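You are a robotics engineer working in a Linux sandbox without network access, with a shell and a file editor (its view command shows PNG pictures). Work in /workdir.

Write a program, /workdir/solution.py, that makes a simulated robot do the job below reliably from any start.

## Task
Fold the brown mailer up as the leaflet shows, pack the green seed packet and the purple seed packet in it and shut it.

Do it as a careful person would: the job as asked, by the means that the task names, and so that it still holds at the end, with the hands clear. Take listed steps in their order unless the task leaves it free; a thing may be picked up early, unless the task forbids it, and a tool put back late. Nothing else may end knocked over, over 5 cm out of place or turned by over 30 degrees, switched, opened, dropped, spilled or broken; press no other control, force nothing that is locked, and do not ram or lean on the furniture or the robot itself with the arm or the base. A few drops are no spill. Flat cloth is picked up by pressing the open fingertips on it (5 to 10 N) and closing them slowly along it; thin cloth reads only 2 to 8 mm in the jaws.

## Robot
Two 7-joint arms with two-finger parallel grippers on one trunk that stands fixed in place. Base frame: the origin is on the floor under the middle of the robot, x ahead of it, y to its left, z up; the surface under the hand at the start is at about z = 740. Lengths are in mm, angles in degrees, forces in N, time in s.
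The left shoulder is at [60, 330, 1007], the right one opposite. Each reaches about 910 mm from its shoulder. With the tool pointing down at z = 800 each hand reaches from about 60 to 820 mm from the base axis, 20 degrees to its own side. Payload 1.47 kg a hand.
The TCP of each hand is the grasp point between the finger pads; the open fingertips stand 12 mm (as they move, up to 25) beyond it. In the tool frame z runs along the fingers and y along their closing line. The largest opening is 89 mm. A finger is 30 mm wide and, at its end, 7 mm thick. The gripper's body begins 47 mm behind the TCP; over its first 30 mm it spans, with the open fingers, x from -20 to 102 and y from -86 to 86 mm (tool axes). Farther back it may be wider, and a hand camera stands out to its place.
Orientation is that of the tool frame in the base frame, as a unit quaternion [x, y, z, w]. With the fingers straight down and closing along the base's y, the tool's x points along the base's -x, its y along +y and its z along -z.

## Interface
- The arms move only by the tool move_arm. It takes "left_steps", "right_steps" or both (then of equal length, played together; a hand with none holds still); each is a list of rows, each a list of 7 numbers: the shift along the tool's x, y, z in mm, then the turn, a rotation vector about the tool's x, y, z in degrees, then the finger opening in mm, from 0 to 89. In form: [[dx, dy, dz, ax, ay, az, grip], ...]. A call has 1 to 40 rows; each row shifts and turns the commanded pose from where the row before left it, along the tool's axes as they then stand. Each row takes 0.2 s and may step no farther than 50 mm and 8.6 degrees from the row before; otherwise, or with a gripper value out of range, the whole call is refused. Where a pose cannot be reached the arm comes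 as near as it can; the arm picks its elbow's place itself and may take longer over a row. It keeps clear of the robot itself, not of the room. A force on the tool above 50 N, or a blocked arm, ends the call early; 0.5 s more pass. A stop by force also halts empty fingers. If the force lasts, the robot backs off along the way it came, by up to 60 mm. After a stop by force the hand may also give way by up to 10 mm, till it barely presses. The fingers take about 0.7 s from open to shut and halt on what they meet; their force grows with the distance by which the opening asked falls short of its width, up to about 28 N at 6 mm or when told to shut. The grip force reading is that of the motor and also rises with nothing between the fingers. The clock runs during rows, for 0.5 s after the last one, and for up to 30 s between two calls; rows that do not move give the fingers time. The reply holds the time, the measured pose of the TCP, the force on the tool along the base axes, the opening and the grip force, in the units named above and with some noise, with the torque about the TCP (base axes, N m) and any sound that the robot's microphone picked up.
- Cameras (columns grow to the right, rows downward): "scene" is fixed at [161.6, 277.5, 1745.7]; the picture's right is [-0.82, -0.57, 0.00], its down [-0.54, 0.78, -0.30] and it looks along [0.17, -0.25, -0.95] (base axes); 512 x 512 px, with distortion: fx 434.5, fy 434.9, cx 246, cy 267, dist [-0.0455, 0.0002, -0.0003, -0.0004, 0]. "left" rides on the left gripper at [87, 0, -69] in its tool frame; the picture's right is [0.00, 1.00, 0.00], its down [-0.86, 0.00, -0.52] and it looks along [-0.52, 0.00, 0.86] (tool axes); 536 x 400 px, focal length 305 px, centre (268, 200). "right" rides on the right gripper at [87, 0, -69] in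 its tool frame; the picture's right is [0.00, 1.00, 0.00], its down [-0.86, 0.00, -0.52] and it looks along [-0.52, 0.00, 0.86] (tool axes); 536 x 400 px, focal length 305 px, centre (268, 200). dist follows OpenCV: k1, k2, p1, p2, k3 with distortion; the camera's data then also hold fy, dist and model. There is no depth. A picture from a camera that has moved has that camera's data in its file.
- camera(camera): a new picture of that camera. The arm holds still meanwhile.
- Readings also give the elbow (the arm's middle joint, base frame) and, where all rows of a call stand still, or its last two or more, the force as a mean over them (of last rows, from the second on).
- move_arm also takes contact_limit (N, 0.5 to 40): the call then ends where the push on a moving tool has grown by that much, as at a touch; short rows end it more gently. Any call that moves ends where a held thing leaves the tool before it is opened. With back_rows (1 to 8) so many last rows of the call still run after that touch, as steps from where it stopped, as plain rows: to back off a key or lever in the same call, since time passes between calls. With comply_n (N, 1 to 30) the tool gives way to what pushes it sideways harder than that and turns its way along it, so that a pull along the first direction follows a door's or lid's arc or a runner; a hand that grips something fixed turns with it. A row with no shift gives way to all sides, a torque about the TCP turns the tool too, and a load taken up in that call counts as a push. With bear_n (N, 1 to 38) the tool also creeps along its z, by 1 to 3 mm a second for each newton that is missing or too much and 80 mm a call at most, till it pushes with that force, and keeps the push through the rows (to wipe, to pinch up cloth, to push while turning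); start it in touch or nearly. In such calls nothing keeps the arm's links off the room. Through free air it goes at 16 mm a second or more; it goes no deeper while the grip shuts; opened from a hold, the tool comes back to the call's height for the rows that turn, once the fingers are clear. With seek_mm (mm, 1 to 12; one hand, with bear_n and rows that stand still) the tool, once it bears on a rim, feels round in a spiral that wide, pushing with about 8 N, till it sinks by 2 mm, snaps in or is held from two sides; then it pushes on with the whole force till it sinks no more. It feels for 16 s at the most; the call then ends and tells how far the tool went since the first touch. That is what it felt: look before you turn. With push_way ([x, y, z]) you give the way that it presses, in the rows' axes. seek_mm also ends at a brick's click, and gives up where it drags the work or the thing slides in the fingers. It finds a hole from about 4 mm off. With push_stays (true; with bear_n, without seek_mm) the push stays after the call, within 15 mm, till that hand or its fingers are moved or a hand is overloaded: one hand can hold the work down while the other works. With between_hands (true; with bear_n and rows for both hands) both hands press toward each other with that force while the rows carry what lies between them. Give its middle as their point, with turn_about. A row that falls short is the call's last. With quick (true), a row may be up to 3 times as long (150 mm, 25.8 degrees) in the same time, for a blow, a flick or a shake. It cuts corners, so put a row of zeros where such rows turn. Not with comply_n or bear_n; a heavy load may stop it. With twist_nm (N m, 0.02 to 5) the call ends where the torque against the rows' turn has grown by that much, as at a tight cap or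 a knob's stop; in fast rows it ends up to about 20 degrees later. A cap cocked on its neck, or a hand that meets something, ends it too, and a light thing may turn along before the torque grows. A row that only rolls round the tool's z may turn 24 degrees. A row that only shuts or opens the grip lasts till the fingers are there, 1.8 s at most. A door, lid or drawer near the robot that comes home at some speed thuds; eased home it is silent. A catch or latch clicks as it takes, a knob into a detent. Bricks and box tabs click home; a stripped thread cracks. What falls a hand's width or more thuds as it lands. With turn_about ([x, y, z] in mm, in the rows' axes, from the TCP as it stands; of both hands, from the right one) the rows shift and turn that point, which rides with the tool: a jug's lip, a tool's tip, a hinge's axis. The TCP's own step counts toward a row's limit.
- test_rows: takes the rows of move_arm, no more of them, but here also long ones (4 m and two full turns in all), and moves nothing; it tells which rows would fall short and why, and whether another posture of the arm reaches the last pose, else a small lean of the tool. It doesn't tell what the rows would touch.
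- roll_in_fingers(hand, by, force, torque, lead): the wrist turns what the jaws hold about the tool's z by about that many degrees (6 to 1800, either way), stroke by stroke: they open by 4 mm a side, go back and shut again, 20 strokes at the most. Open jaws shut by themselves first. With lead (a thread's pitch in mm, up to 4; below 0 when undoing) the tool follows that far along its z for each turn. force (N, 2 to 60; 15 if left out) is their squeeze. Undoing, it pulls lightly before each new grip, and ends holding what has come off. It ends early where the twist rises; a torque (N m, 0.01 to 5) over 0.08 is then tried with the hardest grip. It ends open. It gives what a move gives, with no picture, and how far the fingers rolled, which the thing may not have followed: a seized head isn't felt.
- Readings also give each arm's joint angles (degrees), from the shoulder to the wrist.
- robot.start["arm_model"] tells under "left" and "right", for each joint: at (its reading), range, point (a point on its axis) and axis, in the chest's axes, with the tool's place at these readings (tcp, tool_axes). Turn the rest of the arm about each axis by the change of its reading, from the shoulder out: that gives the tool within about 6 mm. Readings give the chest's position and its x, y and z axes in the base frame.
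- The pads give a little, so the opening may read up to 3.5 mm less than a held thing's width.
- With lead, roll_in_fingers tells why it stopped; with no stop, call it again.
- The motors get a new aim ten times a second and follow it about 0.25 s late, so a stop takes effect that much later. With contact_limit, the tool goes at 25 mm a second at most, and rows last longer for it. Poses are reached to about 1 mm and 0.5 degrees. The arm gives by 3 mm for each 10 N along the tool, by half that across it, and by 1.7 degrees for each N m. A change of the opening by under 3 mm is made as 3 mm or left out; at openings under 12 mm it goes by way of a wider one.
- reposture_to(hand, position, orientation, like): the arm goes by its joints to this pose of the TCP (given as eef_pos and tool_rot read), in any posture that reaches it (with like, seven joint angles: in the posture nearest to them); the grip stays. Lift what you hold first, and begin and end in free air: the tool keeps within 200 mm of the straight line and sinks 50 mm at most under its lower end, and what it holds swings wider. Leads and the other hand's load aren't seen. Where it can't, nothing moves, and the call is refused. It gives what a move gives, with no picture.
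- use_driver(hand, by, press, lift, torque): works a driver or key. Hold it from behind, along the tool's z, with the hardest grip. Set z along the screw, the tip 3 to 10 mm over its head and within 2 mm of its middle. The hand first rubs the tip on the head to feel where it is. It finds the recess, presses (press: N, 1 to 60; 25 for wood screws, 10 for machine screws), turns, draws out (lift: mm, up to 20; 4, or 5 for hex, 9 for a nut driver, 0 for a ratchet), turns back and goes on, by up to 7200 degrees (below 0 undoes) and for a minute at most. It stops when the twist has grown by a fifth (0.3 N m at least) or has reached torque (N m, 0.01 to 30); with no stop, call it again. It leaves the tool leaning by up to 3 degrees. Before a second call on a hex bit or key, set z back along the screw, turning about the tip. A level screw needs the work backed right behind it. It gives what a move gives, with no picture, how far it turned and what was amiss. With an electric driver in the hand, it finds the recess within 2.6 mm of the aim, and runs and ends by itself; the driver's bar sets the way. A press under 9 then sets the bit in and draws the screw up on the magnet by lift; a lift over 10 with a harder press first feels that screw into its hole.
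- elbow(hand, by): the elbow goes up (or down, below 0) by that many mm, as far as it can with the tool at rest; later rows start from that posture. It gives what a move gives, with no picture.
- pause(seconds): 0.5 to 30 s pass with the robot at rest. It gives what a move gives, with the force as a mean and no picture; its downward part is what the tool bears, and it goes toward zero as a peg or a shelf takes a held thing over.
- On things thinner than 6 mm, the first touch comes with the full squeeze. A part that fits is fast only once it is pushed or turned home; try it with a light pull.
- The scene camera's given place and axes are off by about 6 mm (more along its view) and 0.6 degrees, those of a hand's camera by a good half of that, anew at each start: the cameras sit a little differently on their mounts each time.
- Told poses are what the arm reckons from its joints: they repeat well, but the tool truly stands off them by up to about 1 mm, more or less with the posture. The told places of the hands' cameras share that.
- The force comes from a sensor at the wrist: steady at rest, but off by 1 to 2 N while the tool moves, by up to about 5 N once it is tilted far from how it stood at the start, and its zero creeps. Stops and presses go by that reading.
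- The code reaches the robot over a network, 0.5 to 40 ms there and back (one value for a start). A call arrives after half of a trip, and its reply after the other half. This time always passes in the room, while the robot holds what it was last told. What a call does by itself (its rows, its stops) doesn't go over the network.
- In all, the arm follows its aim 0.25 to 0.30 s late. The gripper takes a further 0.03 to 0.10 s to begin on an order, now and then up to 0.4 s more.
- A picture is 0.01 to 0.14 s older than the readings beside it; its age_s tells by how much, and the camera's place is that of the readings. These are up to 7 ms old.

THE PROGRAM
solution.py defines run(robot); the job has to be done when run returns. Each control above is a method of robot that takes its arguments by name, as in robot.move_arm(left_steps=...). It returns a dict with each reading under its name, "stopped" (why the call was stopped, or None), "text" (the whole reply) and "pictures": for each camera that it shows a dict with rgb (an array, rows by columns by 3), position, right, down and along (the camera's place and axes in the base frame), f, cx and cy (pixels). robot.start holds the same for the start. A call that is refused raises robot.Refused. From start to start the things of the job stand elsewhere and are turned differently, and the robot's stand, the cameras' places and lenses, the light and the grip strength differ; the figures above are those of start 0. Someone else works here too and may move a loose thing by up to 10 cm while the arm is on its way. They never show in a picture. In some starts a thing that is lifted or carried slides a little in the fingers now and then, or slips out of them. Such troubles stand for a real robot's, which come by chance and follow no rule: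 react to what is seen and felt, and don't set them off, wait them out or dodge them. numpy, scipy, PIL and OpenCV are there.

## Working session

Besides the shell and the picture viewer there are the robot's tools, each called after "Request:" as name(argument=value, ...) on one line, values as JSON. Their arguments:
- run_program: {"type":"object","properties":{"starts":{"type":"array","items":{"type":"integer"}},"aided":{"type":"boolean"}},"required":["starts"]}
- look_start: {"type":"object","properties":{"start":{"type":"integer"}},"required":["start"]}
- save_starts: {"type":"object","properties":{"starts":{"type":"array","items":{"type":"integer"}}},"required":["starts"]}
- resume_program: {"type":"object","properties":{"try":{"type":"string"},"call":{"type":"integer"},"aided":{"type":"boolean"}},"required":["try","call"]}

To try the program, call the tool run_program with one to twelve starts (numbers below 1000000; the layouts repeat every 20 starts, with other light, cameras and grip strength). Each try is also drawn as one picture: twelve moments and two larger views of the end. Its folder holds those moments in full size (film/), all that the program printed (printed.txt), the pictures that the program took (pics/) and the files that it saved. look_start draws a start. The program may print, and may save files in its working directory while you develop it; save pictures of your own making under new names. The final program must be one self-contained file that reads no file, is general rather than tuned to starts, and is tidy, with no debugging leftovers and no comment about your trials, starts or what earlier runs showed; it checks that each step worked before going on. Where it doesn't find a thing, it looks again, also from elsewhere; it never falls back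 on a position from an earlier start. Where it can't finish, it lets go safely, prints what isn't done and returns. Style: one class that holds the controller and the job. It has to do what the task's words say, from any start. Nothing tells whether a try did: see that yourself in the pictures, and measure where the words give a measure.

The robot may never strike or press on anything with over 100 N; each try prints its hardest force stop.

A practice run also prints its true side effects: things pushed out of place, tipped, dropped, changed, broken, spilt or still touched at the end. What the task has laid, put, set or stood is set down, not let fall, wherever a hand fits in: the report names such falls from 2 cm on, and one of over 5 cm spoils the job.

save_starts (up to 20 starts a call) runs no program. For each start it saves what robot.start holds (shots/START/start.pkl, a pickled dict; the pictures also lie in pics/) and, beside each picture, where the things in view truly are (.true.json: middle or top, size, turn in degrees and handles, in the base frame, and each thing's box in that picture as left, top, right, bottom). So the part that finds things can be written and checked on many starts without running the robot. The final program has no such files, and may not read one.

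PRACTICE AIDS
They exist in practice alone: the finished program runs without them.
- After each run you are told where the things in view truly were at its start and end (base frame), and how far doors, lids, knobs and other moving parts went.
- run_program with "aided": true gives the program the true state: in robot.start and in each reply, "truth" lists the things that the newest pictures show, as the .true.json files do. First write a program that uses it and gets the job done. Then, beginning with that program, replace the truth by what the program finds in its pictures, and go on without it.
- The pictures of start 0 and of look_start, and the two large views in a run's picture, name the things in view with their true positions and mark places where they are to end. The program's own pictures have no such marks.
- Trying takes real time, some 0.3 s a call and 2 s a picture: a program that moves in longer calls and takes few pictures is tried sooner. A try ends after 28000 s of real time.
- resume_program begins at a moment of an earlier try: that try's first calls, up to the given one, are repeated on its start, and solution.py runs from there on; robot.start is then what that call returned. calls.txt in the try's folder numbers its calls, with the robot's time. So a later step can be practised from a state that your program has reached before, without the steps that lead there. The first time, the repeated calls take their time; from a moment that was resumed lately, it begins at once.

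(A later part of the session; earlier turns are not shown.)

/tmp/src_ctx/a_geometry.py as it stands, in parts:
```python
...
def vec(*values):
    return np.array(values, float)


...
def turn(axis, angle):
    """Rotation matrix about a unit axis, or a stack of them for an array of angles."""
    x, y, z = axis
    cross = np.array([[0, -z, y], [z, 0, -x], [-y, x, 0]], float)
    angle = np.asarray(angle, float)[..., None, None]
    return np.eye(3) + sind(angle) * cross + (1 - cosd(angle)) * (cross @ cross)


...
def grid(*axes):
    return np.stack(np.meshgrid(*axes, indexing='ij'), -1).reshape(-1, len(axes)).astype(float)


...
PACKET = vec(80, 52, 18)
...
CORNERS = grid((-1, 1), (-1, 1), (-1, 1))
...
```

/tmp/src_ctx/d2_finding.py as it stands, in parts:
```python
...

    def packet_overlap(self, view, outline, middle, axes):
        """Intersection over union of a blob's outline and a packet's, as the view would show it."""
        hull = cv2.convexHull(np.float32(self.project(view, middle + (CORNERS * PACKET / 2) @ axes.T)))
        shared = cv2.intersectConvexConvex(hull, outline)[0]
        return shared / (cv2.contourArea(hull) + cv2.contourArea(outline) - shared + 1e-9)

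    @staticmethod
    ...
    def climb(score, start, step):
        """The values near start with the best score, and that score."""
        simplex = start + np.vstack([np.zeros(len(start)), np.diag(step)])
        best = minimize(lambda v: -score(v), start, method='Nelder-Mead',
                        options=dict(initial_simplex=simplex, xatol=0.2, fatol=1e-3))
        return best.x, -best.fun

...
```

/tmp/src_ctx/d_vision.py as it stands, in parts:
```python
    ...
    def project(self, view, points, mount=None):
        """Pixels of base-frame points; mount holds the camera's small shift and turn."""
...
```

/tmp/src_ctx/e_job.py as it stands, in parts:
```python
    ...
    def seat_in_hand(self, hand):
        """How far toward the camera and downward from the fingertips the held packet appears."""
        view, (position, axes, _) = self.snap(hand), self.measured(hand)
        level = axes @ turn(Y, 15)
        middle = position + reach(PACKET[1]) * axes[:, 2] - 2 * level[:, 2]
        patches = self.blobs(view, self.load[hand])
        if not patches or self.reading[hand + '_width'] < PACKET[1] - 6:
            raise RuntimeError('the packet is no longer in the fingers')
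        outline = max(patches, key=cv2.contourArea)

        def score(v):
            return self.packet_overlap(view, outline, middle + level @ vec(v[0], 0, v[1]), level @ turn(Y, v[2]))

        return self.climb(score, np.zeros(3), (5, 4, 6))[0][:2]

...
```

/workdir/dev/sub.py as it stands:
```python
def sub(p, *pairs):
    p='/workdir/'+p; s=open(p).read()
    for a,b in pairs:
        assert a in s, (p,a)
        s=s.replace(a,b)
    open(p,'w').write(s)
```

```bash
cd /workdir; cat dev/vis.py | head -60; python dev/handb.py $(ls runs | grep -E '^07[678]') 2>&1 | tail -50
```

```text
"""vis.py RUN N [N...] [crop=..]: overlays (green truth, red state before) on saved pictures"""
exec(open('/workdir/dev/dry2.py').read())
def records(run):
    d=glob.glob(f'/workdir/runs/{run}*')[0]; R=pickle.load(open(d+'/seen.pkl','rb'))
    files=sorted(f for f in glob.glob(d+'/pics/*.png') if '/000_' not in f); byn={int(f.split('/')[-1].split('_')[0]):f for f in files}
    files=[byn[k] for k in sorted(byn)]
    st=sorted((pickle.load(open(f,'rb')) for f in glob.glob(d+'/state*.pkl')),key=lambda s:s['n'])
    for r,f in zip(R,files[-len(R):]): r['file']=f; r['st']=([s for s in st if s['n']<r['n']] or [None])[-1]
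    return {r['n']:r for r in R}
C=starter(0)
def load(r):
    for k in ('place','angles','mount','white','table','packets','packed','load'): setattr(C,k,pickle.loads(pickle.dumps(r[k])))
    d=json.load(open(r['file'][:-4]+'.json'))
    C.locked=set((r['st'] or {}).get('locked',{'left rim','right rim'}))
    if r['st']: C.blocked,C.support,C.heights=r['st']['blocked'],r['st']['support'],r['st']['heights']
    else: C.blocked=np.zeros_like(C.blocked); C.support=~C.blocked
    return C.develop(dict(d,rgb=cv2.imread(r['file'])[...,::-1],hand=r['hand'],hands=r['hands'],axes=np.array([d['right'],d['down'],d['along']])))
def true_state(r):
    t=r['truth']; return (t['place'] if t['place'] is not None else r['place']), {**r['angles'],**t['angles']}
def draw(v,states,k=3,crop=None):
    im=cv2.resize(np.ascontiguousarray(v['rgb'][...,::-1]),None,fx=k,fy=k,interpolation=cv2.INTER_CUBIC)
    for (place,angles),col in states:
        _,_,px,n,free=C.edges(v,C.shape(place,angles))
        for p,f in zip(px,free): cv2.circle(im,tuple(np.int32((p+.5)*k)),2,col if f else tuple(255 if i==0 else c for i,c in enumerate(col)),-1)
    if crop is not None:
        p=C.project(v,C.world((vec(*crop[:3]),np.eye(3),0),states[0][0][0])[0])*k; h=int(crop[3]*k)
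        im=cv2.getRectSubPix(im,(2*h,2*h),tuple(map(float,p)))
    return im
if __name__=='__main__':
    o=dict(a.split('=') for a in sys.argv[2:] if '=' in a); R=records(sys.argv[1]); ims=[]
    for n in [int(a) for a in sys.argv[2:] if '=' not in a]:
        v=load(R[n]); crop=eval(o['crop']) if 'crop' in o else None; k=float(o.get('k',3 if crop else 1.4))
        ims.append(draw(v,[(true_state(R[n]),(0,255,0))],k,crop))
        if 'raw' in o: ims.append(draw(v,[(true_state(R[n]),(0,255,0))][:1] and [((true_state(R[n])[0],true_state(R[n])[1]),(0,255,0))],k,crop) if 0 else cv2.getRectSubPix(cv2.resize(np.ascontiguousarray(v['rgb'][...,::-1]),None,fx=k,fy=k,interpolation=cv2.INTER_CUBIC),ims[-1].shape[1::-1],tuple(map(float,C.project(v,C.world((vec(*crop[:3]),np.eye(3),0),true_state(R[n])[0])[0])*k))))
    cols=int(o.get('cols',2)); ims+= [ims[0]*0]*(-len(ims)%cols)
    cv2.imwrite('/tmp/m.png',np.vstack([np.hstack(ims[i:i+cols]) for i in range(0,len(ims),cols)]))

start200 g t1,1,0 e-2,4 | t2,1,0 e-6,4 | t2,1,0 e-2,1 | 
start200 p t1,0,0 e-4,6 | t2,0,0 e-7,7 | t2,0,1 e-7,5 | 
start201 g t7,1,0 e-6,-1 | t5,0,0 e-12,6 | t4,-0,0 e-11,5 | t3,-1,0 e-2,1 | t2,-0,0 e-2,-0 | 
start201 p t2,1,0 e-2,9 | t1,0,0 e-4,4 | t1,0,0 e-5,3 | 
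start205 g t1,1,0 e-3,3 | t0,0,0 e-0,3 | t-0,1,0 e1,3 | 
start205 p t3,0,0 e-5,4 | t2,0,1 e1,12 | t1,1,0 e1,7 | 
start209 g t1,0,0 e-2,2 | t1,1,0 e-1,1 | t1,1,0 e-0,2 | 
start209 p t2,1,0 e-2,10 | t2,1,1 e-4,4 | t2,1,0 e-2,4 | 
start217 g t3,-0,0 e-3,2 | t1,1,0 e-2,2 | t1,1,0 e-1,0 | t1,1,0 e-6,5 | 
start217 p t1,0,0 e-3,4 | t2,1,0 e-1,8 | t2,1,1 e-7,4 | 
start219 g t1,1,0 e0,2 | t1,1,0 e-1,1 | t1,1,0 e-0,1 | 
start219 p t1,0,0 e-3,4 | t-0,-0,1 e-0,4 | t0,1,0 e-0,7 | 
start202 g t3,0,0 e-3,-1 | t4,1,0 e-3,1 | t4,1,1 e-3,2 | 
start202 p t2,0,0 e-1,10 | t2,0,0 e-1,9 | t1,1,0 e-2,3 | 
start203 g t1,1,0 e-3,2 | t0,1,0 e-2,2 | t1,1,0 e0,0 | 
start203 p t2,-0,0 e-3,4 | t3,-1,0 e-5,4 | t3,-0,0 e-3,2 | 
start204 g t2,1,0 e-4,1 | t3,0,0 e-5,3 | t2,1,0 e-5,2 | 
start204 p t4,0,0 e-6,3 | t3,0,0 e-4,5 | t4,-0,0 e-6,4 | t3,1,0 e-6,3 | 
start206 g t1,0,0 e-1,-1 | t-0,1,0 e-1,3 | t-1,1,1 e-1,3 | 
start206 p t1,0,0 e-2,4 | t1,0,0 e-1,4 | t1,1,0 e-1,6 | 
start207 g t3,0,0 e-6,4 | t3,0,0 e-3,3 | t4,-0,0 e-4,2 | 
start207 p t1,0,0 e-3,2 | t1,0,1 e-3,4 | t2,1,0 e-4,3 | 
start208 g t-2,-0,0 e2,2 | t-1,-1,0 e1,3 | t-2,0,0 e1,2 | 
start208 p t1,-0,0 e-0,10 | t-0,0,0 e0,2 | t0,-0,1 e2,11 | t0,-0,0 e3,12 | 
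start210 g t0,-0,0 e-3,3 | t1,0,0 e-6,4 | t0,1,0 e-6,4 | 
start210 p t2,1,0 e-4,4 | t2,-0,0 e-1,9 | t2,0,1 e-6,6 | 
start211 g t3,1,0 e-2,-2 | t4,0,1 e-1,1 | t5,0,0 e-1,-1 | 
start211 p t4,1,0 e-6,3 | t3,1,0 e-0,9 | t3,1,0 e-5,4 | 
start212 g t3,0,0 e-3,2 | t3,-0,0 e-0,1 | t2,-0,1 e-2,3 | 
start212 p t1,0,0 e-2,11 | t2,1,0 e0,10 | t2,1,1 e-4,5 | 
start213 g t3,1,0 e-5,1 | t1,1,0 e-2,2 | t0,-0,0 e-1,1 | 
start213 p t1,1,0 e-4,5 | t2,0,0 e-2,9 | t2,1,1 e-4,3 | 
start214 g t1,0,0 e-1,2 | t0,0,0 e-3,3 | t0,1,0 e-2,2 | 
start214 p t-1,-0,0 e-1,3 | t-1,-1,1 e-1,11 | t-1,-0,0 e-2,8 | 
start215 g t1,-0,0 e-2,2 | t1,-0,0 e-3,1 | t1,-1,0 e-2,1 | 
start215 p t2,1,0 e-4,2 | t1,1,1 e-2,9 | t2,1,0 e-3,2 | 
start216 g t3,0,0 e-7,5 | t2,1,0 e-0,1 | t2,1,0 e-4,4 | 
start216 p t1,0,0 e0,8 | t1,-0,1 e1,9 | t1,0,0 e-1,1 | 
start218 g t2,-1,0 e-2,1 | t1,0,0 e-4,0 | t1,-0,0 e-3,2 | 
start218 p t2,0,0 e-4,3 | t3,0,0 e-3,10 | t3,4,1 e-5,2 | 
rms [2.6 3.3] max [6.8 8.8]
```

View /tmp/m.png

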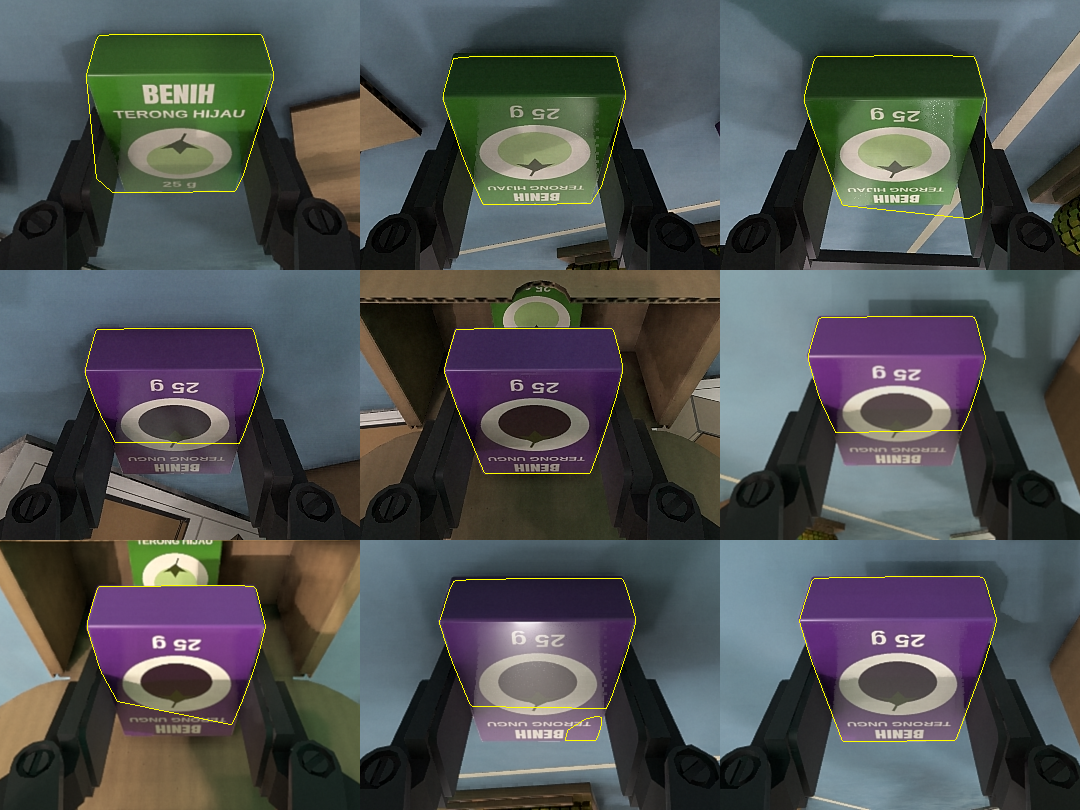

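```bash
cd /workdir; cat > /tmp/ed.py <<'EOF'
exec(open('/workdir/dev/sub.py').read())
sub('src/d2_finding.py',
('''    def packet_overlap(self, view, outline, middle, axes):
        """Intersection over union of a blob's outline and a packet's, as the view would show it."""
        hull = cv2.convexHull(np.float32(self.project(view, middle + (CORNERS * PACKET / 2) @ axes.T)))
        shared = cv2.intersectConvexConvex(hull, outline)[0]
        return shared / (cv2.contourArea(hull) + cv2.contourArea(outline) - shared + 1e-9)
''','''    def packet_overlap(self, view, outline, middle, axes, last_row=1000):
        """Intersection over union of a blob's outline and a packet's, as the view would show it."""
        hull = cv2.convexHull(np.float32(self.project(view, middle + (CORNERS * PACKET / 2) @ axes.T)))
        window = cv2.convexHull(np.float32(grid((-1000, 1500), (-1000, last_row))))
        (area, hull), (blob_area, outline) = (cv2.intersectConvexConvex(window, part) for part in (hull, outline))
        shared = cv2.intersectConvexConvex(hull, outline)[0] if area and blob_area else 0
        return shared / (area + blob_area - shared + 1e-9)
'''))
sub('src/e_job.py',
('''        outline = max(patches, key=cv2.contourArea)

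        def score(v):
            return self.packet_overlap(view, outline, middle + level @ vec(v[0], 0, v[1]), level @ turn(Y, v[2]))
''','''        outline = max(patches, key=cv2.contourArea)
        last_row = outline[..., 1].min() + 85  # the far end is often lost in glare

        def score(v):
            return self.packet_overlap(view, outline, middle + level @ vec(v[0], 0, v[1]), level @ turn(Y, v[2]), last_row)
'''))
EOF
python /tmp/ed.py; python dev/handb.py $(ls runs | grep -E '^07[678]') 2>&1 | tail -50
```

```text
start200 g t1,1,0 e-3,3 | t2,1,0 e-7,4 | t2,1,0 e-3,1 | 
start200 p t1,0,0 e-4,3 | t2,0,0 e-7,4 | t2,0,1 e-7,4 | 
start201 g t7,1,0 e-7,-2 | t5,0,0 e-12,5 | t4,-0,0 e-10,9 | t3,-1,0 e-1,-9 | t2,-0,0 e-0,-10 | 
start201 p t2,1,0 e-5,3 | t1,0,0 e-5,3 | t1,0,0 e-5,3 | 
start205 g t1,1,0 e-3,3 | t0,0,0 e-0,2 | t-0,1,0 e0,3 | 
start205 p t3,0,0 e-5,3 | t2,0,1 e-1,4 | t1,1,0 e0,2 | 
start209 g t1,0,0 e-5,4 | t1,1,0 e-1,-6 | t1,1,0 e-1,1 | 
start209 p t2,1,0 e-4,3 | t2,1,1 e-3,2 | t2,1,0 e-2,3 | 
start217 g t3,-0,0 e-4,2 | t1,1,0 e-2,2 | t1,1,0 e-2,1 | t1,1,0 e-2,1 | 
start217 p t1,0,0 e-3,3 | t2,1,0 e-6,2 | t2,1,1 e-3,0 | 
start219 g t1,1,0 e-1,2 | t1,1,0 e0,0 | t1,1,0 e-1,1 | 
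start219 p t1,0,0 e-3,3 | t-0,-0,1 e-0,1 | t0,1,0 e0,0 | 
start202 g t3,0,0 e-3,1 | t4,1,0 e-3,0 | t4,1,1 e-3,1 | 
start202 p t2,0,0 e-2,1 | t2,0,0 e-3,2 | t1,1,0 e-2,1 | 
start203 g t1,1,0 e-3,3 | t0,1,0 e-1,1 | t1,1,0 e-1,0 | 
start203 p t2,-0,0 e-4,2 | t3,-1,0 e-4,3 | t3,-0,0 e-5,4 | 
start204 g t2,1,0 e-4,1 | t3,0,0 e-6,2 | t2,1,0 e-5,1 | 
start204 p t4,0,0 e-6,3 | t3,0,0 e-4,3 | t4,-0,0 e-6,4 | t3,1,0 e-6,3 | 
start206 g t1,0,0 e-1,-1 | t-0,1,0 e-1,2 | t-1,1,1 e-1,1 | 
start206 p t1,0,0 e-3,3 | t1,0,0 e-2,3 | t1,1,0 e-1,2 | 
start207 g t3,0,0 e-6,4 | t3,0,0 e-3,3 | t4,-0,0 e-4,3 | 
start207 p t1,0,0 e-7,5 | t1,0,1 e-3,0 | t2,1,0 e-4,3 | 
start208 g t-2,-0,0 e2,-0 | t-1,-1,0 e1,3 | t-2,0,0 e1,1 | 
start208 p t1,-0,0 e-2,2 | t-0,0,0 e1,1 | t0,-0,1 e0,3 | t0,-0,0 e1,3 | 
start210 g t0,-0,0 e-3,1 | t1,0,0 e-6,2 | t0,1,0 e-6,4 | 
start210 p t2,1,0 e-4,3 | t2,-0,0 e-6,4 | t2,0,1 e-6,4 | 
start211 g t3,1,0 e-3,-1 | t4,0,1 e-1,1 | t5,0,0 e-1,0 | 
start211 p t4,1,0 e-6,3 | t3,1,0 e-3,3 | t3,1,0 e-4,2 | 
start212 g t3,0,0 e-5,5 | t3,-0,0 e-3,4 | t2,-0,1 e-4,5 | 
start212 p t1,0,0 e-3,4 | t2,1,0 e-5,5 | t2,1,1 e-4,4 | 
start213 g t3,1,0 e-5,2 | t1,1,0 e-2,-5 | t0,-0,0 e-1,-5 | 
start213 p t1,1,0 e-4,4 | t2,0,0 e-4,4 | t2,1,1 e-4,3 | 
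start214 g t1,0,0 e-1,2 | t0,0,0 e-3,3 | t0,1,0 e-2,3 | 
start214 p t-1,-0,0 e-0,2 | t-1,-1,1 e-3,4 | t-1,-0,0 e-3,4 | 
start215 g t1,-0,0 e-1,1 | t1,-0,0 e-4,1 | t1,-1,0 e-2,2 | 
start215 p t2,1,0 e-6,2 | t1,1,1 e-4,2 | t2,1,0 e-4,2 | 
start216 g t3,0,0 e-7,6 | t2,1,0 e-4,4 | t2,1,0 e-4,4 | 
start216 p t1,0,0 e-8,6 | t1,-0,1 e-4,4 | t1,0,0 e-0,1 | 
start218 g t2,-1,0 e-3,-1 | t1,0,0 e-4,2 | t1,-0,0 e-4,2 | 
start218 p t2,0,0 e-4,2 | t3,0,0 e-4,3 | t3,4,1 e-5,2 | 
rms [2.6 2.8] max [ 7.1 11.5]
```

```bash
cd /workdir; cat > /tmp/ed.py <<'EOF'
exec(open('/workdir/dev/sub.py').read())
sub('src/e_job.py',
('''middle + level @ vec(v[0], 0, v[1]), level @ turn(Y, v[2]), last_row)

        return self.climb(score, np.zeros(3), (5, 4, 6))[0][:2]''','''middle + level @ v[:3], level @ turn(Y, v[3]), last_row)

        first = self.climb(score, np.zeros(4), (5, 2, 4, 3))[0]
        return self.climb(score, first, (-3, 1, 3, 3))[0][[0, 2]]'''))
EOF
python /tmp/ed.py; python dev/handb.py $(ls runs | grep -E '^07[678]') 2>&1 | tail -50
```

```text
start200 g t1,1,0 e-2,4 | t2,1,0 e-5,1 | t2,1,0 e-5,3 | 
start200 p t1,0,0 e-4,3 | t2,0,0 e-5,4 | t2,0,1 e-5,1 | 
start201 g t7,1,0 e-7,-1 | t5,0,0 e-7,1 | t4,-0,0 e-5,1 | t3,-1,0 e-4,2 | t2,-0,0 e-4,2 | 
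start201 p t2,1,0 e-4,2 | t1,0,0 e-5,2 | t1,0,0 e-4,1 | 
start205 g t1,1,0 e-3,2 | t0,0,0 e-0,3 | t-0,1,0 e0,2 | 
start205 p t3,0,0 e-5,2 | t2,0,1 e-1,4 | t1,1,0 e-0,3 | 
start209 g t1,0,0 e-3,2 | t1,1,0 e-3,3 | t1,1,0 e-2,2 | 
start209 p t2,1,0 e-4,3 | t2,1,1 e-3,3 | t2,1,0 e-2,3 | 
start217 g t3,-0,0 e-4,3 | t1,1,0 e-2,2 | t1,1,0 e-4,2 | t1,1,0 e-3,1 | 
start217 p t1,0,0 e-3,2 | t2,1,0 e-4,1 | t2,1,1 e-4,1 | 
start219 g t1,1,0 e-2,2 | t1,1,0 e-3,2 | t1,1,0 e-2,2 | 
start219 p t1,0,0 e-3,2 | t-0,-0,1 e-3,2 | t0,1,0 e-3,2 | 
start202 g t3,0,0 e-5,2 | t4,1,0 e-5,1 | t4,1,1 e-4,1 | 
start202 p t2,0,0 e-4,2 | t2,0,0 e-4,2 | t1,1,0 e-4,2 | 
start203 g t1,1,0 e-3,2 | t0,1,0 e-3,3 | t1,1,0 e-3,3 | 
start203 p t2,-0,0 e-3,2 | t3,-1,0 e-4,3 | t3,-0,0 e-4,3 | 
start204 g t2,1,0 e-3,2 | t3,0,0 e-6,1 | t2,1,0 e-5,0 | 
start204 p t4,0,0 e-6,2 | t3,0,0 e-4,1 | t4,-0,0 e-6,2 | t3,1,0 e-6,2 | 
start206 g t1,0,0 e-4,3 | t-0,1,0 e-2,3 | t-1,1,1 e-1,2 | 
start206 p t1,0,0 e-2,2 | t1,0,0 e-2,3 | t1,1,0 e-1,2 | 
start207 g t3,0,0 e-4,2 | t3,0,0 e-3,0 | t4,-0,0 e-4,1 | 
start207 p t1,0,0 e-4,1 | t1,0,1 e-4,2 | t2,1,0 e-4,2 | 
start208 g t-2,-0,0 e1,1 | t-1,-1,0 e0,4 | t-2,0,0 e1,2 | 
start208 p t1,-0,0 e-3,4 | t-0,0,0 e-1,2 | t0,-0,1 e-0,2 | t0,-0,0 e1,3 | 
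start210 g t0,-0,0 e-3,2 | t1,0,0 e-4,2 | t0,1,0 e-4,2 | 
start210 p t2,1,0 e-3,1 | t2,-0,0 e-4,2 | t2,0,1 e-4,2 | 
start211 g t3,1,0 e-2,-6 | t4,0,1 e-3,2 | t5,0,0 e-3,1 | 
start211 p t4,1,0 e-6,1 | t3,1,0 e-3,3 | t3,1,0 e-3,0 | 
start212 g t3,0,0 e-3,2 | t3,-0,0 e-3,3 | t2,-0,1 e-2,2 | 
start212 p t1,0,0 e-3,1 | t2,1,0 e-3,2 | t2,1,1 e-3,3 | 
start213 g t3,1,0 e-4,1 | t1,1,0 e-3,-1 | t0,-0,0 e-3,-0 | 
start213 p t1,1,0 e-4,1 | t2,0,0 e-4,2 | t2,1,1 e-4,1 | 
start214 g t1,0,0 e-2,2 | t0,0,0 e-3,3 | t0,1,0 e-2,1 | 
start214 p t-1,-0,0 e-3,2 | t-1,-1,1 e-3,2 | t-1,-0,0 e-2,4 | 
start215 g t1,-0,0 e-3,2 | t1,-0,0 e-4,2 | t1,-1,0 e-3,2 | 
start215 p t2,1,0 e-5,2 | t1,1,1 e-4,2 | t2,1,0 e-5,2 | 
start216 g t3,0,0 e-3,2 | t2,1,0 e-1,1 | t2,1,0 e-1,2 | 
start216 p t1,0,0 e-4,2 | t1,-0,1 e-2,2 | t1,0,0 e-2,1 | 
start218 g t2,-1,0 e-3,-2 | t1,0,0 e-5,1 | t1,-0,0 e-4,1 | 
start218 p t2,0,0 e-4,1 | t3,0,0 e-5,2 | t3,4,1 e-5,2 | 
rms [1.6 1.7] max [5.1 7.5]
```

```bash
cd /workdir; grep -h -B6 -A14 "slipped\|no longer" runs/077_start204/notes.txt runs/077_start208/notes.txt | cut -c1-220; grep -l "slipped\|no longer" runs/*/notes.txt
```

```text
  [497] r sees q=0.85 at [399.1 205.5 -10.1] err [ 0.1  0.5 -0.1] 
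== 8 pack the purple packet call 501 t=806 cpu=24
  [507] l sees q=0.85 at [398.7 205.5  -9.8] err [-0.3  0.5  0.2] 
  [517] in hand [-2.5  3.9] [(401.0, 205.0, 752.0, 170.0, 0), (440.0, -169.0, 749.0, 153.0, 0)]
  [520] l sees q=0.86 at [398.7 205.5  -9.9] err [-0.3  0.5  0.1] 
  [524] travel<pack: stopped=stopped in row 8 (right hand): the held thing left the tool; the commanded pose is now the measured one  
pack the purple packet: the packet slipped out of the fingers
     after_stop:771 < move:760 < move:2158 < travel:892 < pack:1868 [524]
  [536] l sees q=0.88 at [399.1 205.2  -9.7] err [0.1 0.2 0.3] 
  [540] l sees q=0.86 at [399.1 205.4  -9.7] err [0.1 0.4 0.3] 
  [560] in hand [-0.9  4.7] [(401.0, 205.0, 752.0, 170.0, 0), (407.0, -74.0, 749.0, 162.0, 0)]
  [563] l sees q=0.87 at [399.2 205.4  -9.7] err [0.2 0.4 0.3] 
  [569] in hand [-2.6  3.1] [(401.0, 205.0, 752.0, 170.0, 0), (368.0, 44.0, 778.0, -10.0, 0)]
  [573] r sees q=0.62 at [402.5 204.7 -10.4] err [ 3.5 -0.3 -0.4] 
  [575] in hand [-2.8  3.3] [(401.0, 205.0, 752.0, 170.0, 0), (382.0, 209.0, 831.0, -10.0, 0)]
  [584] r sees q=0.87 at [399.4 205.9 -10.1] err [ 0.4 -0.1 -0.1] 
== 9 fold the first wing call 588 t=925 cpu=27
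  [588] bring [399.4 205.9 -10.1] -> [400. 115.  20.] by ['left']
  [592] l sees q=0.89 at [397.1 204.8 -10.1] err [-1.9 -1.2 -0.1] 
  [607] r sees q=0.86 at [402.6 115.3  19.4] err [ 0.6  1.3 -0.6] 
  [621] l sees q=0.85 at [403.8 114.6  19.6] err [-0.2 -0.4  0.6] 
--
  [480] r sees q=0.84 at [428.3 207.  -40.4] err [-1.7 -1.  -0.4] 
== 8 pack the purple packet call 484 t=779 cpu=27
  [490] l sees q=0.75 at [429.2 205.7 -40. ] err [-0.8 -2.3  0. ] 
  [500] in hand [ 1.1 10.4] [(430.0, 206.0, 752.0, -41.0, 0), (561.0, -25.0, 749.0, 41.0, 0)]
  [503] l sees q=0.78 at [429.2 205.6 -40. ] err [-0.8 -2.4  0. ] 
  [507] travel<pack: stopped=stopped in row 17 (right hand): the held thing left the tool; the commanded pose is now the measured one heard: thud 
pack the purple packet: the packet slipped out of the fingers
     after_stop:771 < move:760 < move:2158 < travel:892 < pack:1868 [507]
  [519] l sees q=0.75 at [429.1 205.7 -40. ] err [-0.9 -2.3  0. ] 
  [523] l sees q=0.74 at [429.2 205.9 -40.1] err [-0.8 -2.1 -0.1] 
  [543] in hand [-0.1  2.6] [(430.0, 206.0, 752.0, -41.0, 0), (487.0, 2.0, 749.0, 72.0, 0)]
  [546] l sees q=0.79 at [429.1 205.8 -40. ] err [-0.9 -2.2  0. ] 
  [552] in hand [ 2.4 10.6] [(430.0, 206.0, 752.0, -41.0, 0), (323.0, 80.0, 777.0, 140.0, 1)]
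  [556] r sees q=0.60 at [426.9 208.3 -40.2] err [-3.1  0.3 -0.2] 
  [558] in hand [ 2.8 11.7] [(430.0, 206.0, 752.0, -41.0, 0), (422.0, 212.0, 839.0, 140.0, 0)]
  [567] r sees q=0.84 at [428.3 207.1 -40.4] err [-1.7 -0.9 -0.4] 
== 9 fold the first wing call 571 t=904 cpu=31
  [571] bring [428.3 207.1 -40.4] -> [430. 100.  10.] by ['left']
  [577] l sees q=0.67 at [427.6 205.2 -40.3] err [-2.4 -2.8 -0.3] 
  [596] r sees q=0.86 at [429.  100.8   9.1] err [-1.  -0.2 -0.9] 
  [612] l sees q=0.82 at [431.6  98.5   9.2] err [ 0.6 -2.5  0.2] 
runs/053_start109/notes.txt
runs/056_start115/notes.txt
runs/059_start103/notes.txt
runs/077_start204/notes.txt
runs/077_start208/notes.txt
```

```bash
cd /workdir; ls runs/077_start208; cat runs/077_start208/*.txt | grep -v "^[0-9]* [0-9]*s " | tail -30 | cut -c1-300; grep -E "^50[0-9] " runs/077_start208/log.txt | cut -c1-220; grep -E "^5(1[7-9]|2[0-6]) " runs/077_start204/log.txt | cut -c1-220; grep -h -A3 -B3 "slipped\|no longer" runs/053_start109/notes.txt runs/056_start115/notes.txt runs/059_start103/notes.txt | cut -c1-200
```

```text
calls.txt
film
film.png
log.txt
notes.txt
pics
printed.txt
seen.pkl
solution.py
state1.pkl
state10.pkl
state11.pkl
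state2.pkl
state3.pkl
state4.pkl
state5.pkl
state6.pkl
state7.pkl
state8.pkl
state9.pkl
  [490] l sees q=0.75 at [429.2 205.7 -40. ] err [-0.8 -2.3  0. ] 
  [500] in hand [ 1.1 10.4] [(430.0, 206.0, 752.0, -41.0, 0), (561.0, -25.0, 749.0, 41.0, 0)]
  [503] l sees q=0.78 at [429.2 205.6 -40. ] err [-0.8 -2.4  0. ] 
  [507] travel<pack: stopped=stopped in row 17 (right hand): the held thing left the tool; the commanded pose is now the measured one heard: thud 
pack the purple packet: the packet slipped out of the fingers
     after_stop:771 < move:760 < move:2158 < travel:892 < pack:1868 [507]
  [519] l sees q=0.75 at [429.1 205.7 -40. ] err [-0.9 -2.3  0. ] 
  [523] l sees q=0.74 at [429.2 205.9 -40.1] err [-0.8 -2.1 -0.1] 
  [543] in hand [-0.1  2.6] [(430.0, 206.0, 752.0, -41.0, 0), (487.0, 2.0, 749.0, 72.0, 0)]
  [546] l sees q=0.79 at [429.1 205.8 -40. ] err [-0.9 -2.2  0. ] 
  [552] in hand [ 2.4 10.6] [(430.0, 206.0, 752.0, -41.0, 0), (323.0, 80.0, 777.0, 140.0, 1)]
  [556] r sees q=0.60 at [426.9 208.3 -40.2] err [-3.1  0.3 -0.2] 
  [558] in hand [ 2.8 11.7] [(430.0, 206.0, 752.0, -41.0, 0), (422.0, 212.0, 839.0, 140.0, 0)]
  [567] r sees q=0.84 at [428.3 207.1 -40.4] err [-1.7 -0.9 -0.4] 
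== 9 fold the first wing call 571 t=904 cpu=31
  [571] bring [428.3 207.1 -40.4] -> [430. 100.  10.] by ['left']
  [577] l sees q=0.67 at [427.6 205.2 -40.3] err [-2.4 -2.8 -0.3] 
  [596] r sees q=0.86 at [429.  100.8   9.1] err [-1.  -0.2 -0.9] 
  [612] l sees q=0.82 at [431.6  98.5   9.2] err [ 0.6 -2.5  0.2] 
  [621] l sees q=0.87 at [432.2  98.5   8.6] err [ 0.2 -2.5 -0.4] L=-2/-1
== 10 shut the lid call 622 t=988 cpu=37
  [638] r sees q=0.84 at [431.  100.1   8.2] err [-1.   0.1 -0.8] 
  [647] r sees q=0.85 at [432.   99.6   7.5] err [-1.  -0.4 -1.5] L=-2/-1 RWi=96/95
  [664] r sees q=0.86 at [430.9  99.2   7.1] err [-2.1 -0.8 -0.9] L=31/28 F=64/65
  [677] let_go<shut: stopped=stopped in row 2 (left hand): the held thing left the tool; the commanded pose is now the measured one  
  [684] r sees q=0.77 at [431.   99.5   7.1] err [-2.   0.5  0.1] L=87/92 F=86/88
ALL DONE t=1110 cpu=41
  [507] travel<pack: stopped=stopped in row 17 (right hand): the held thing left the tool; the commanded pose is now the measured one heard: thud 
pack the purple packet: the packet slipped out of the fingers
ALL DONE t=1110 cpu=41
501 805s pick<pack l [451.3 249.8 978.3] w0.0 F[ 0.   0.1 -0.7] | r [564.4 -21.8 796.2] w51.6 F[-0.7  0.7  0.1]  
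502 806s snap<snap<glance<glance<pack l [451.3 249.8 978.3] w0.0 F[ 0.1  0.1 -0.7] | r [564.5 -21.8 796.3] w51.6 F[-0.7  0.6  0. ]  
505 809s withdraw<pack l [ 329.3  421.3 1069.6] w0.0 F[ 0.  -0.4 -1.4] | r [564.6 -21.8 796.2] w51.6 F[-0.4  0.9 -0.4]  
507 813s travel<pack l [ 329.3  421.  1069.7] w0.0 F[-0.1  0.2 -1.1] | r [467.7  18.2 999.6] w43.9 F[-0.6  0.5  0.4] stopped in row 17 (right hand): the held thing left the tool; the commanded pose is now the measured on
508 814s straighten<unwind<back_off<back_off l [ 330.8  420.  1070. ] w0.0 F[ 0.1  0.4 -1. ] | r [467.9  18.2 999.4] w43.9 F[-0.4  0.3  0.5]  
509 824s back_off<back_off l [ 330.4  420.1 1070.2] w0.0 F[ 0.   0.5 -1. ] | r [467.7  18.2 784.1] w43.9 F[-0.3  0.5  1. ] stopped in row 8 (right hand): the force on the tool changed by as much as was asked; the command
518 831s pick<pack l [396.9 254.1 978. ] w0.0 F[ 0.  -0.7  0.6] | r [ 438.  -168.1  796.3] w51.2 F[ 0.5  1.1 -1.3]  
519 832s snap<snap<glance<glance<pack l [396.9 254.1 978.1] w0.0 F[-0.1 -0.7  0.6] | r [ 438.3 -168.1  796.7] w51.2 F[ 0.4  0.8 -1.3]  
522 835s withdraw<pack l [ 330.5  421.  1070.1] w0.0 F[-0.1 -0.8  0.4] | r [ 438.3 -168.2  796.6] w51.2 F[ 0.6  0.6 -1.3]  
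524 837s travel<pack l [ 330.5  420.7 1070. ] w0.0 F[-0.2 -0.7  0.5] | r [382.2  -8.6 796.2] w42.9 F[ 0.3  0.3 -1.6] stopped in row 8 (right hand): the held thing left the tool; the commanded pose is now the measured one
525 839s straighten<unwind<back_off<back_off l [ 330.1  419.6 1070.2] w0.0 F[ 0.2 -0.9  0.8] | r [382.3  -8.5 796.3] w42.9 F[ 0.5  0.9 -1.1]  
526 840s back_off<back_off l [ 330.1  419.8 1070.3] w0.0 F[ 0.1 -0.8  0.7] | r [382.   -7.8 781.7] w42.9 F[ 0.7  0.6 -1. ] stopped in row 1 (right hand): the force on the tool changed by as much as was asked; the command
  [420] l sees q=0.70 at [382.7  71.8 -10.4] err [-0.3 -1.2 -0.4] 
  [424] in hand [-3.9  5.9] [(381.0, 70.0, 752.0, 170.0, 0), (351.0, -90.0, 776.0, 169.0, 0)]
  [425] travel<lay_in<pack: stopped=stopped in row 6 (right hand): the held thing left the tool; the commanded pose is now the measured one heard: thud 
pack the purple packet: the packet slipped out of the fingers
     after_stop:732 < move:721 < move:2002 < travel:837 < lay_in:1750 < pack:1737 [425]
  [431] l sees q=0.69 at [382.6  71.7 -10.4] err [-0.4 -1.3 -0.4] LW=85/90
  [433] l sees q=0.71 at [383.2  71.7 -10.3] err [ 0.2 -1.3 -0.3] LW=84/90
--
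  [585] in hand [-1.7  3.1] [(635.0, -220.0, 749.0, 128.0, 0), (345.0, -165.0, 749.0, 210.0, 0)]
  [587] l sees q=0.93 at [386.6  56.7  -2.6] err [ 0.6 -1.3  0.4] LR=90/70 LIW=90/105
  [591] travel<pack: stopped=stopped in row 18 (right hand): the held thing left the tool; the commanded pose is now the measured one heard: thud 
pack the green packet: the packet slipped out of the fingers
     after_stop:740 < move:729 < move:2034 < travel:854 < pack:1760 [591]
  [599] l sees q=0.91 at [386.5  56.7  -2.6] err [ 0.5 -1.3  0.4] LR=90/70 LIW=90/105 RIW=90/60
  [599] bring [386.5  56.7  -2.6] -> [385.  70. -10.] by ['left']
--
  [593] in hand [-2.8  4.8] [(418.0, -4.0, 752.0, -20.0, 0), (497.0, -254.0, 749.0, 159.0, 0)]
  [595] l sees q=0.90 at [414.3  -4.5 -19.6] err [-0.7 -0.5  0.4] 
  [599] travel<pack: stopped=stopped in row 4 (right hand): the held thing left the tool; the commanded pose is now the measured one  
pack the purple packet: the packet slipped out of the fingers
     after_stop:747 < move:736 < move:2063 < travel:861 < pack:1789 [599]
  [605] r sees q=0.88 at [414.7  -2.7 -20.3] err [-0.3  1.3 -0.3] 
  [610] l sees q=0.88 at [414.3  -4.5 -19.7] err [-0.7 -0.5  0.3] 
```

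```bash
cd /workdir; cat dev/dry2.py; cat dev/dry3.py; cat dev/dryall.sh; cat dev/mk3.py; cat dev/mk4.py
```

```text
"""dry2.py START|RUN [first step]: kinematic dry run of src with stubbed vision and forces"""
import sys, pickle, glob, time, json
sys.path.insert(0,'/workdir/dev')
src = ''.join(open(f'/workdir/src/{n}.py').read() for n in ('a_geometry', 'b_poses', 'c_motion', 'd_vision', 'd2_finding', 'e_job'))
open('/tmp/sol.py','w').write(src); exec(compile(src,'/tmp/sol.py','exec')); np.set_printoptions(precision=1, suppress=True, linewidth=200)
class Fake:
    class Refused(Exception): pass
    def __init__(s, start):
        s.start = start; s.t = 0; s.n = 0; s.warn=[]
    def attach(s, c):
        s.c = c; s.P = {h: list(c.aim[h]) for h in SIGN}; s.q = {h: vec(*s.start[h + '_joint angles']) for h in SIGN}
    def rep(s):
        d = {'stopped': None, 'text': '', 'time_s': s.t}; s.n += 1
        for h, (p, R, g) in s.P.items():
            d.update({h + '_eef_pos': p, h + '_tool_rot': Rotation.from_matrix(R).as_quat(), h + '_width': s.width(h, g), h + '_wrist_force': [0, 0, 0], h + '_joint angles': s.q[h]})
        return d
    def width(s, h, g):
        return g
    def move_arm(s, left_steps=None, right_steps=None, **k):
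        for h, rows in (('left', left_steps), ('right', right_steps)):
            way = []
            for r in rows or []:
                assert np.linalg.norm(r[:3]) <= 50 and np.linalg.norm(r[3:6]) <= 8.6 and 0 <= r[6] <= 89, r
                p, R, g = s.P[h]; s.P[h] = [p + R @ vec(*r[:3]), R @ Rotation.from_rotvec(r[3:6], degrees=True).as_matrix(), r[6]]; way.append(s.P[h])
            if rows:
                q, spare = s.c.solve(h, np.array([w[0] for w in way]), np.array([w[1] for w in way]))
                jump = np.abs(np.diff(np.vstack([s.q[h], q])[:, 6])).max()
                if spare.min() < 2 or jump > 100:
                    import inspect
                    print('   IK', h, round(spare.min()), round(jump), q[spare.argmin()], [f.function for f in inspect.stack(0)[2:6]])
                s.q[h] = q[-1]
        s.t += .5 + .2 * len(left_steps or right_steps); return s.rep()
    def reposture_to(s, hand, position, orientation, like=None):
        s.t += 3; s.q[hand] = vec(*like); return s.rep()
    def test_rows(s, **k): return {'text': ''}
    def pause(s, seconds): s.t += seconds; return s.rep()
def starter(s):
    c = Packer(Fake(pickle.load(open(f'/workdir/shots/{s}/start.pkl', 'rb')))); c.robot.attach(c); return c
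exec(open('/workdir/dev/dry2.py').read())
import inspect, traceback
SH={0:(0,0),1:(0,-200),2:(100,-100),3:(0,-200),4:(0,-100),5:(50,0),6:(0,-150),7:(0,0),8:(50,0),9:(0,-100),10:(50,-200),11:(50,-150),12:(100,-50),13:(0,-200),14:(50,-150),15:(50,-200),16:(100,-50),17:(100,-100),18:(100,-100),19:(100,0)}
exec('def true_box'+open('/workdir/dev/tail.py').read().split('def true_box')[1].split('class Proxy')[0])
def layout(s):
    things=[t for f in glob.glob(f'/workdir/shots/{s}/pics/*.true.json') for t in json.load(open(f))['things']]
    m=[t for t in things if t['name']=='brown mailer'][0]; P={tuple(t['centre'][:2]):t['yaw']+90 for t in things if t['name']=='seed packet'}
    d=SH[s]
    for t in things:
        if t['name']=='drive brush': d=(t['centre'][0]-436,t['centre'][1]+173)
    return vec(*m['centre'][:2],wrap(m['yaw']+90)),[vec(*k,v) for k,v in P.items()],d
class F2(Fake):
    def width(s,h,g):
        if g==44: return 52
        if g==0: return 10 if s.c.duty[h] is None and 'fold_side' in s.where else 3
        return g
    def move_arm(s,left_steps=None,right_steps=None,**k):
        s.where=[f.function for f in inspect.stack(0)[1:9] if f.function not in('move','go','nudge','ease','travel','<module>')]
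        r=None; t=s.t+.5+.2*len(left_steps or right_steps)
        n=len(left_steps or right_steps)
        for i in range(0,n,3):
            r=super().move_arm(left_steps and left_steps[i:i+3],right_steps and right_steps[i:i+3])
            B={h:hand_boxes(s.P[h]) for h in SIGN}; L={h:s.c.links(h,s.q[h][None])[0] for h in SIGN}
            gap=min(box_distances(B['left'],box_points(B['right'])).min(),box_distances(B['right'],box_points(B['left'])).min())
            arm=arm_room(B['left'],L['left'],B['right'],L['right'])
            pts=np.vstack([box_points(b,CORNERS) for b in B.values()]); H=map_value(s.c.heights,pts); ob=(pts[:,2]-740-H)[H>0].min(initial=99)
            pts=np.vstack([box_points(b) for b in B.values()]); near=[]
            for name,b in s.true.items():
                near.append((name,min(box_distances(b,pts).min(),*((box_distances(b,l)-LINK_RADII).min() for l in L.values()))))
            for key,v in (('gap',gap),('arm',arm),*near):
                if v<s.mins.get(key,(1e9,))[0]: s.mins[key]=(round(v),'<'.join(s.where[:3]))
        s.t=t; return r
class Dry(Packer):
    def glance(s,h,*f): return True
    def bear(s,*a,**k): pass
    def hold(s,*a): super().hold(*a); return -0.9
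    def snap(s,h): return None
    def seat_tab(s,h): super().seat_tab(h); s.clicked=True
    def note_packets(s,v):
        for c in COLOURS: s.packets.setdefault(c,s.place.copy())
    def find_packet(s,v,c,b=0): return [(1,s.packets[c])]
    def seat_in_hand(s,h): return np.zeros(2)
    def lift_edge(s,*a): super().lift_edge(*a); return True
    def travel(s,h,*g):
        try: super().travel(h,*g)
        except RuntimeError:
            for goal in g[:2]:
                print('   from',s.local(s.aim[h])[0],s.joints(h),'to',s.local(goal)[0],s.solve(h,goal[0][None],goal[1][None]),*s.clearances(h,[s.aim[h],goal]),'other',s.local(s.aim[OTHER[h]])[0],s.duty)
            raise
    def bring(s,p): s.notes.append(f'bring{p}{"".join(h[0] for h in s.carriers(p))}'); super().bring(p)
    def station(s,*a): t=time.time(); h=super().station(*a); s.notes.append(f'{a[0]}:{h[0]}'); return h
    def park(s,c,*a): p=s.packets[c]; super().park(c,*a); s.notes.append(f'PARK{p}->{s.packets[c]}')
def make(n):
    place,P,d=layout(n); c=Dry(F2(pickle.load(open(f'/workdir/shots/{n}/start.pkl','rb')))); c.robot.attach(c); c.robot.where=[]; c.robot.mins={}
    st=pickle.load(open(glob.glob('/workdir/runs/042_start0/state1.pkl')[0],'rb'))
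    for h in SIGN: c.straighten(h,c.home(h)); c.robot.P[h]=list(c.aim[h])
    sh=lambda a: np.roll(a,(round(d[0]/5),round(d[1]/5)),(0,1))
    c.blocked,c.support=sh(st['blocked']),sh(st['support']); c.blocked[:30]=False; c.heights=c.height_map(0); c.place=place
    T=[('divider',395,511,789,[114,7,82],0,0),('holder',395,579,750,[168,120,20],-90,0),('slats',395,596,770,[112,109,44],0,0),('rest',420,-206,747,[116,150,13],-90,0),('brush',436,-173,769,[42,42,214],-90,90),('brush2',420,-241,769,[42,42,183],-90,90),('frame',457,-393,791,[192,140,102],-90,0),('post',315,726,801,[24,24,112],0,0),('leaflet',712,250,873,[420,193,265],-90,0)]
    c.robot.true={t[0]:[np.array([p]) for p in true_box(dict(name=t[0],centre=[t[1]+d[0],t[2]+d[1],t[3]],size=t[4],yaw=t[5],tilt=t[6]))] for t in T}
    c.packets=dict(zip(COLOURS,P+[vec(600,-60+d[1],0),vec(300,-60+d[1],0)])); c.notes=[]; return c,d,len(P)
if __name__=='__main__':
  for n in map(int,sys.argv[1:]):
    c,d,k=make(n); t0=time.time(); print(f'--- {n} {c.place}',end='')
    try:
        for title,step in c.steps()[1:]: step(0)
    except Exception as e:
        print('  FAIL',title,str(e),' < '.join(f'{f.name}:{f.lineno}' for f in traceback.extract_tb(e.__traceback__)[:0:-1]))
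    print('  ',' '.join(c.notes).replace('bring',''),end=''); print('  ',{k:v for k,v in c.robot.mins.items() if v[0]<{'gap':5,'arm':10}.get(k,15)},f't={c.robot.t:.0f} cpu={time.time()-t0:.0f}',flush=True)
export OMP_NUM_THREADS=1 OPENBLAS_NUM_THREADS=1; cd /workdir
A=""; B=""; i=0; for s in ${@:-0 1 2 3 4 5 6 7 8 9 10 11 12 13 14 15 16 17 18 19}; do if [ $((i%2)) = 0 ]; then A="$A $s"; else B="$B $s"; fi; i=$((i+1)); done
python dev/dry3.py $A > /tmp/a.txt 2>&1 & python dev/dry3.py $B > /tmp/b.txt 2>&1; wait; cat /tmp/a.txt /tmp/b.txt | sed 's/\. / /g; s/\.\]/]/g; s/  */ /g; s/<<module>//g' | tr -d "'" | cut -c1-330
"""mk3.py RUN CALL EXP [k=v ...]: the harness, its state as at CALL of RUN, running exp(c, **opts) of dev/EXP.py"""
import sys, glob, zlib, base64, pickle
run, call, exp = sys.argv[1], int(sys.argv[2]), sys.argv[3]
o = {k: eval(v) for k, v in (a.split('=', 1) for a in sys.argv[4:])}
src = ''.join(open(f'/workdir/src/{n}.py').read() for n in ('a_geometry', 'b_poses', 'c_motion', 'd_vision', 'd2_finding', 'e_job'))
d = glob.glob(f'/workdir/runs/{run}*')[0]
states = [pickle.load(open(f, 'rb')) for f in glob.glob(d + '/state*.pkl')]
state = max((s for s in states if s['n'] <= call), key=lambda s: s['n'])
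R = pickle.load(open(d + '/seen.pkl', 'rb')); before = [r for r in R if r['n'] <= call][-1]; after = [r for r in R if r['n'] > call]
state.update({k: before[k] for k in ('angles', 'packets', 'packed', 'load')}, place=(after[0] if after else before)['place'], n=call)
if before['truth']['angles']: state['angles'] = {**state['angles'], **before['truth']['angles']}
src += f"\nLAST = 99\nMAX_FAILS = 0\nPEEK = {o.pop('peek', None)!r}\nTESTROWS = 0\nSTATE = {base64.b64encode(zlib.compress(pickle.dumps(state))).decode()!r}\n" + open('/workdir/dev/tail.py').read()
src += open(f'/workdir/dev/{exp}.py').read() + f'''

def run(robot):
    global print
    c = Dev(Proxy(robot, 0))
    def step(attempt):
        c.aim = {{h: c.measured(h) for h in SIGN}}
        exp(c, **{o!r})
    c.steps = lambda: [('exp', step)] * 20
    c.perform = lambda title, step: step(0)
    print = lambda *a: (NOTES.append(' '.join(map(str, a))), builtins.print(*a))
    c.job()
'''
open('/workdir/solution.py', 'w').write(src); compile(src, 's', 'exec')
"""mk4.py EXP [k=v ...]: harness whose state is built from the truth at the resumed moment; runs exp(c, **opts) of dev/EXP.py"""
import sys, glob, zlib, base64, pickle
exp = sys.argv[1]
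o = {k: eval(v) for k, v in (a.split('=', 1) for a in sys.argv[2:])}
src = ''.join(open(f'/workdir/src/{n}.py').read() for n in ('a_geometry', 'b_poses', 'c_motion', 'd_vision', 'd2_finding', 'e_job'))
state = pickle.load(open('/workdir/runs/070_start114/state1.pkl', 'rb'))
state['heights'][:] = -2; state['blocked'][:] = False; state['packets'] = {}; state['table'] = 740.0; state['n'] = 0
for h in state['mount']: state['mount'][h] *= 0; state['white'][h][:] = 1
src += f"\nLAST = 99\nMAX_FAILS = {o.pop('fails', 0)}\nPEEK = {o.pop('peek', None)!r}\nTESTROWS = 0\nSTATE = {base64.b64encode(zlib.compress(pickle.dumps(state))).decode()!r}\n" + open('/workdir/dev/tail.py').read()
src += open('/workdir/dev/p1.py').read().split('def roll')[0] + open(f'/workdir/dev/{exp}.py').read() + f'''

def run(robot):
    global print
    first = robot.pause(seconds=0.5)
    c = Dev(Proxy(robot, 0)) if 'left_eef_pos' in robot.start else None
    if c is None:
        proxy = Proxy(robot, 0); proxy.start = first; c = Dev(proxy)
    def step(attempt):
        c.reading = first
        c.aim = {{h: c.measured(h) for h in SIGN}}
        for camera in ('scene', 'left', 'right'):
            c.robot.camera(camera=camera); t = digest(c.robot.truth); c.angles.update(t['angles'])
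            c.place = c.place if t['place'] is None else t['place']
        exp(c, **{o!r})
    c.steps = lambda: [('exp', step)] * 2
    c.perform = lambda title, step: step(0)
    print = lambda *a: (NOTES.append(' '.join(map(str, a))), builtins.print(*a))
    c.job()
'''
open('/workdir/solution.py', 'w').write(src); compile(src, 's', 'exec')
```

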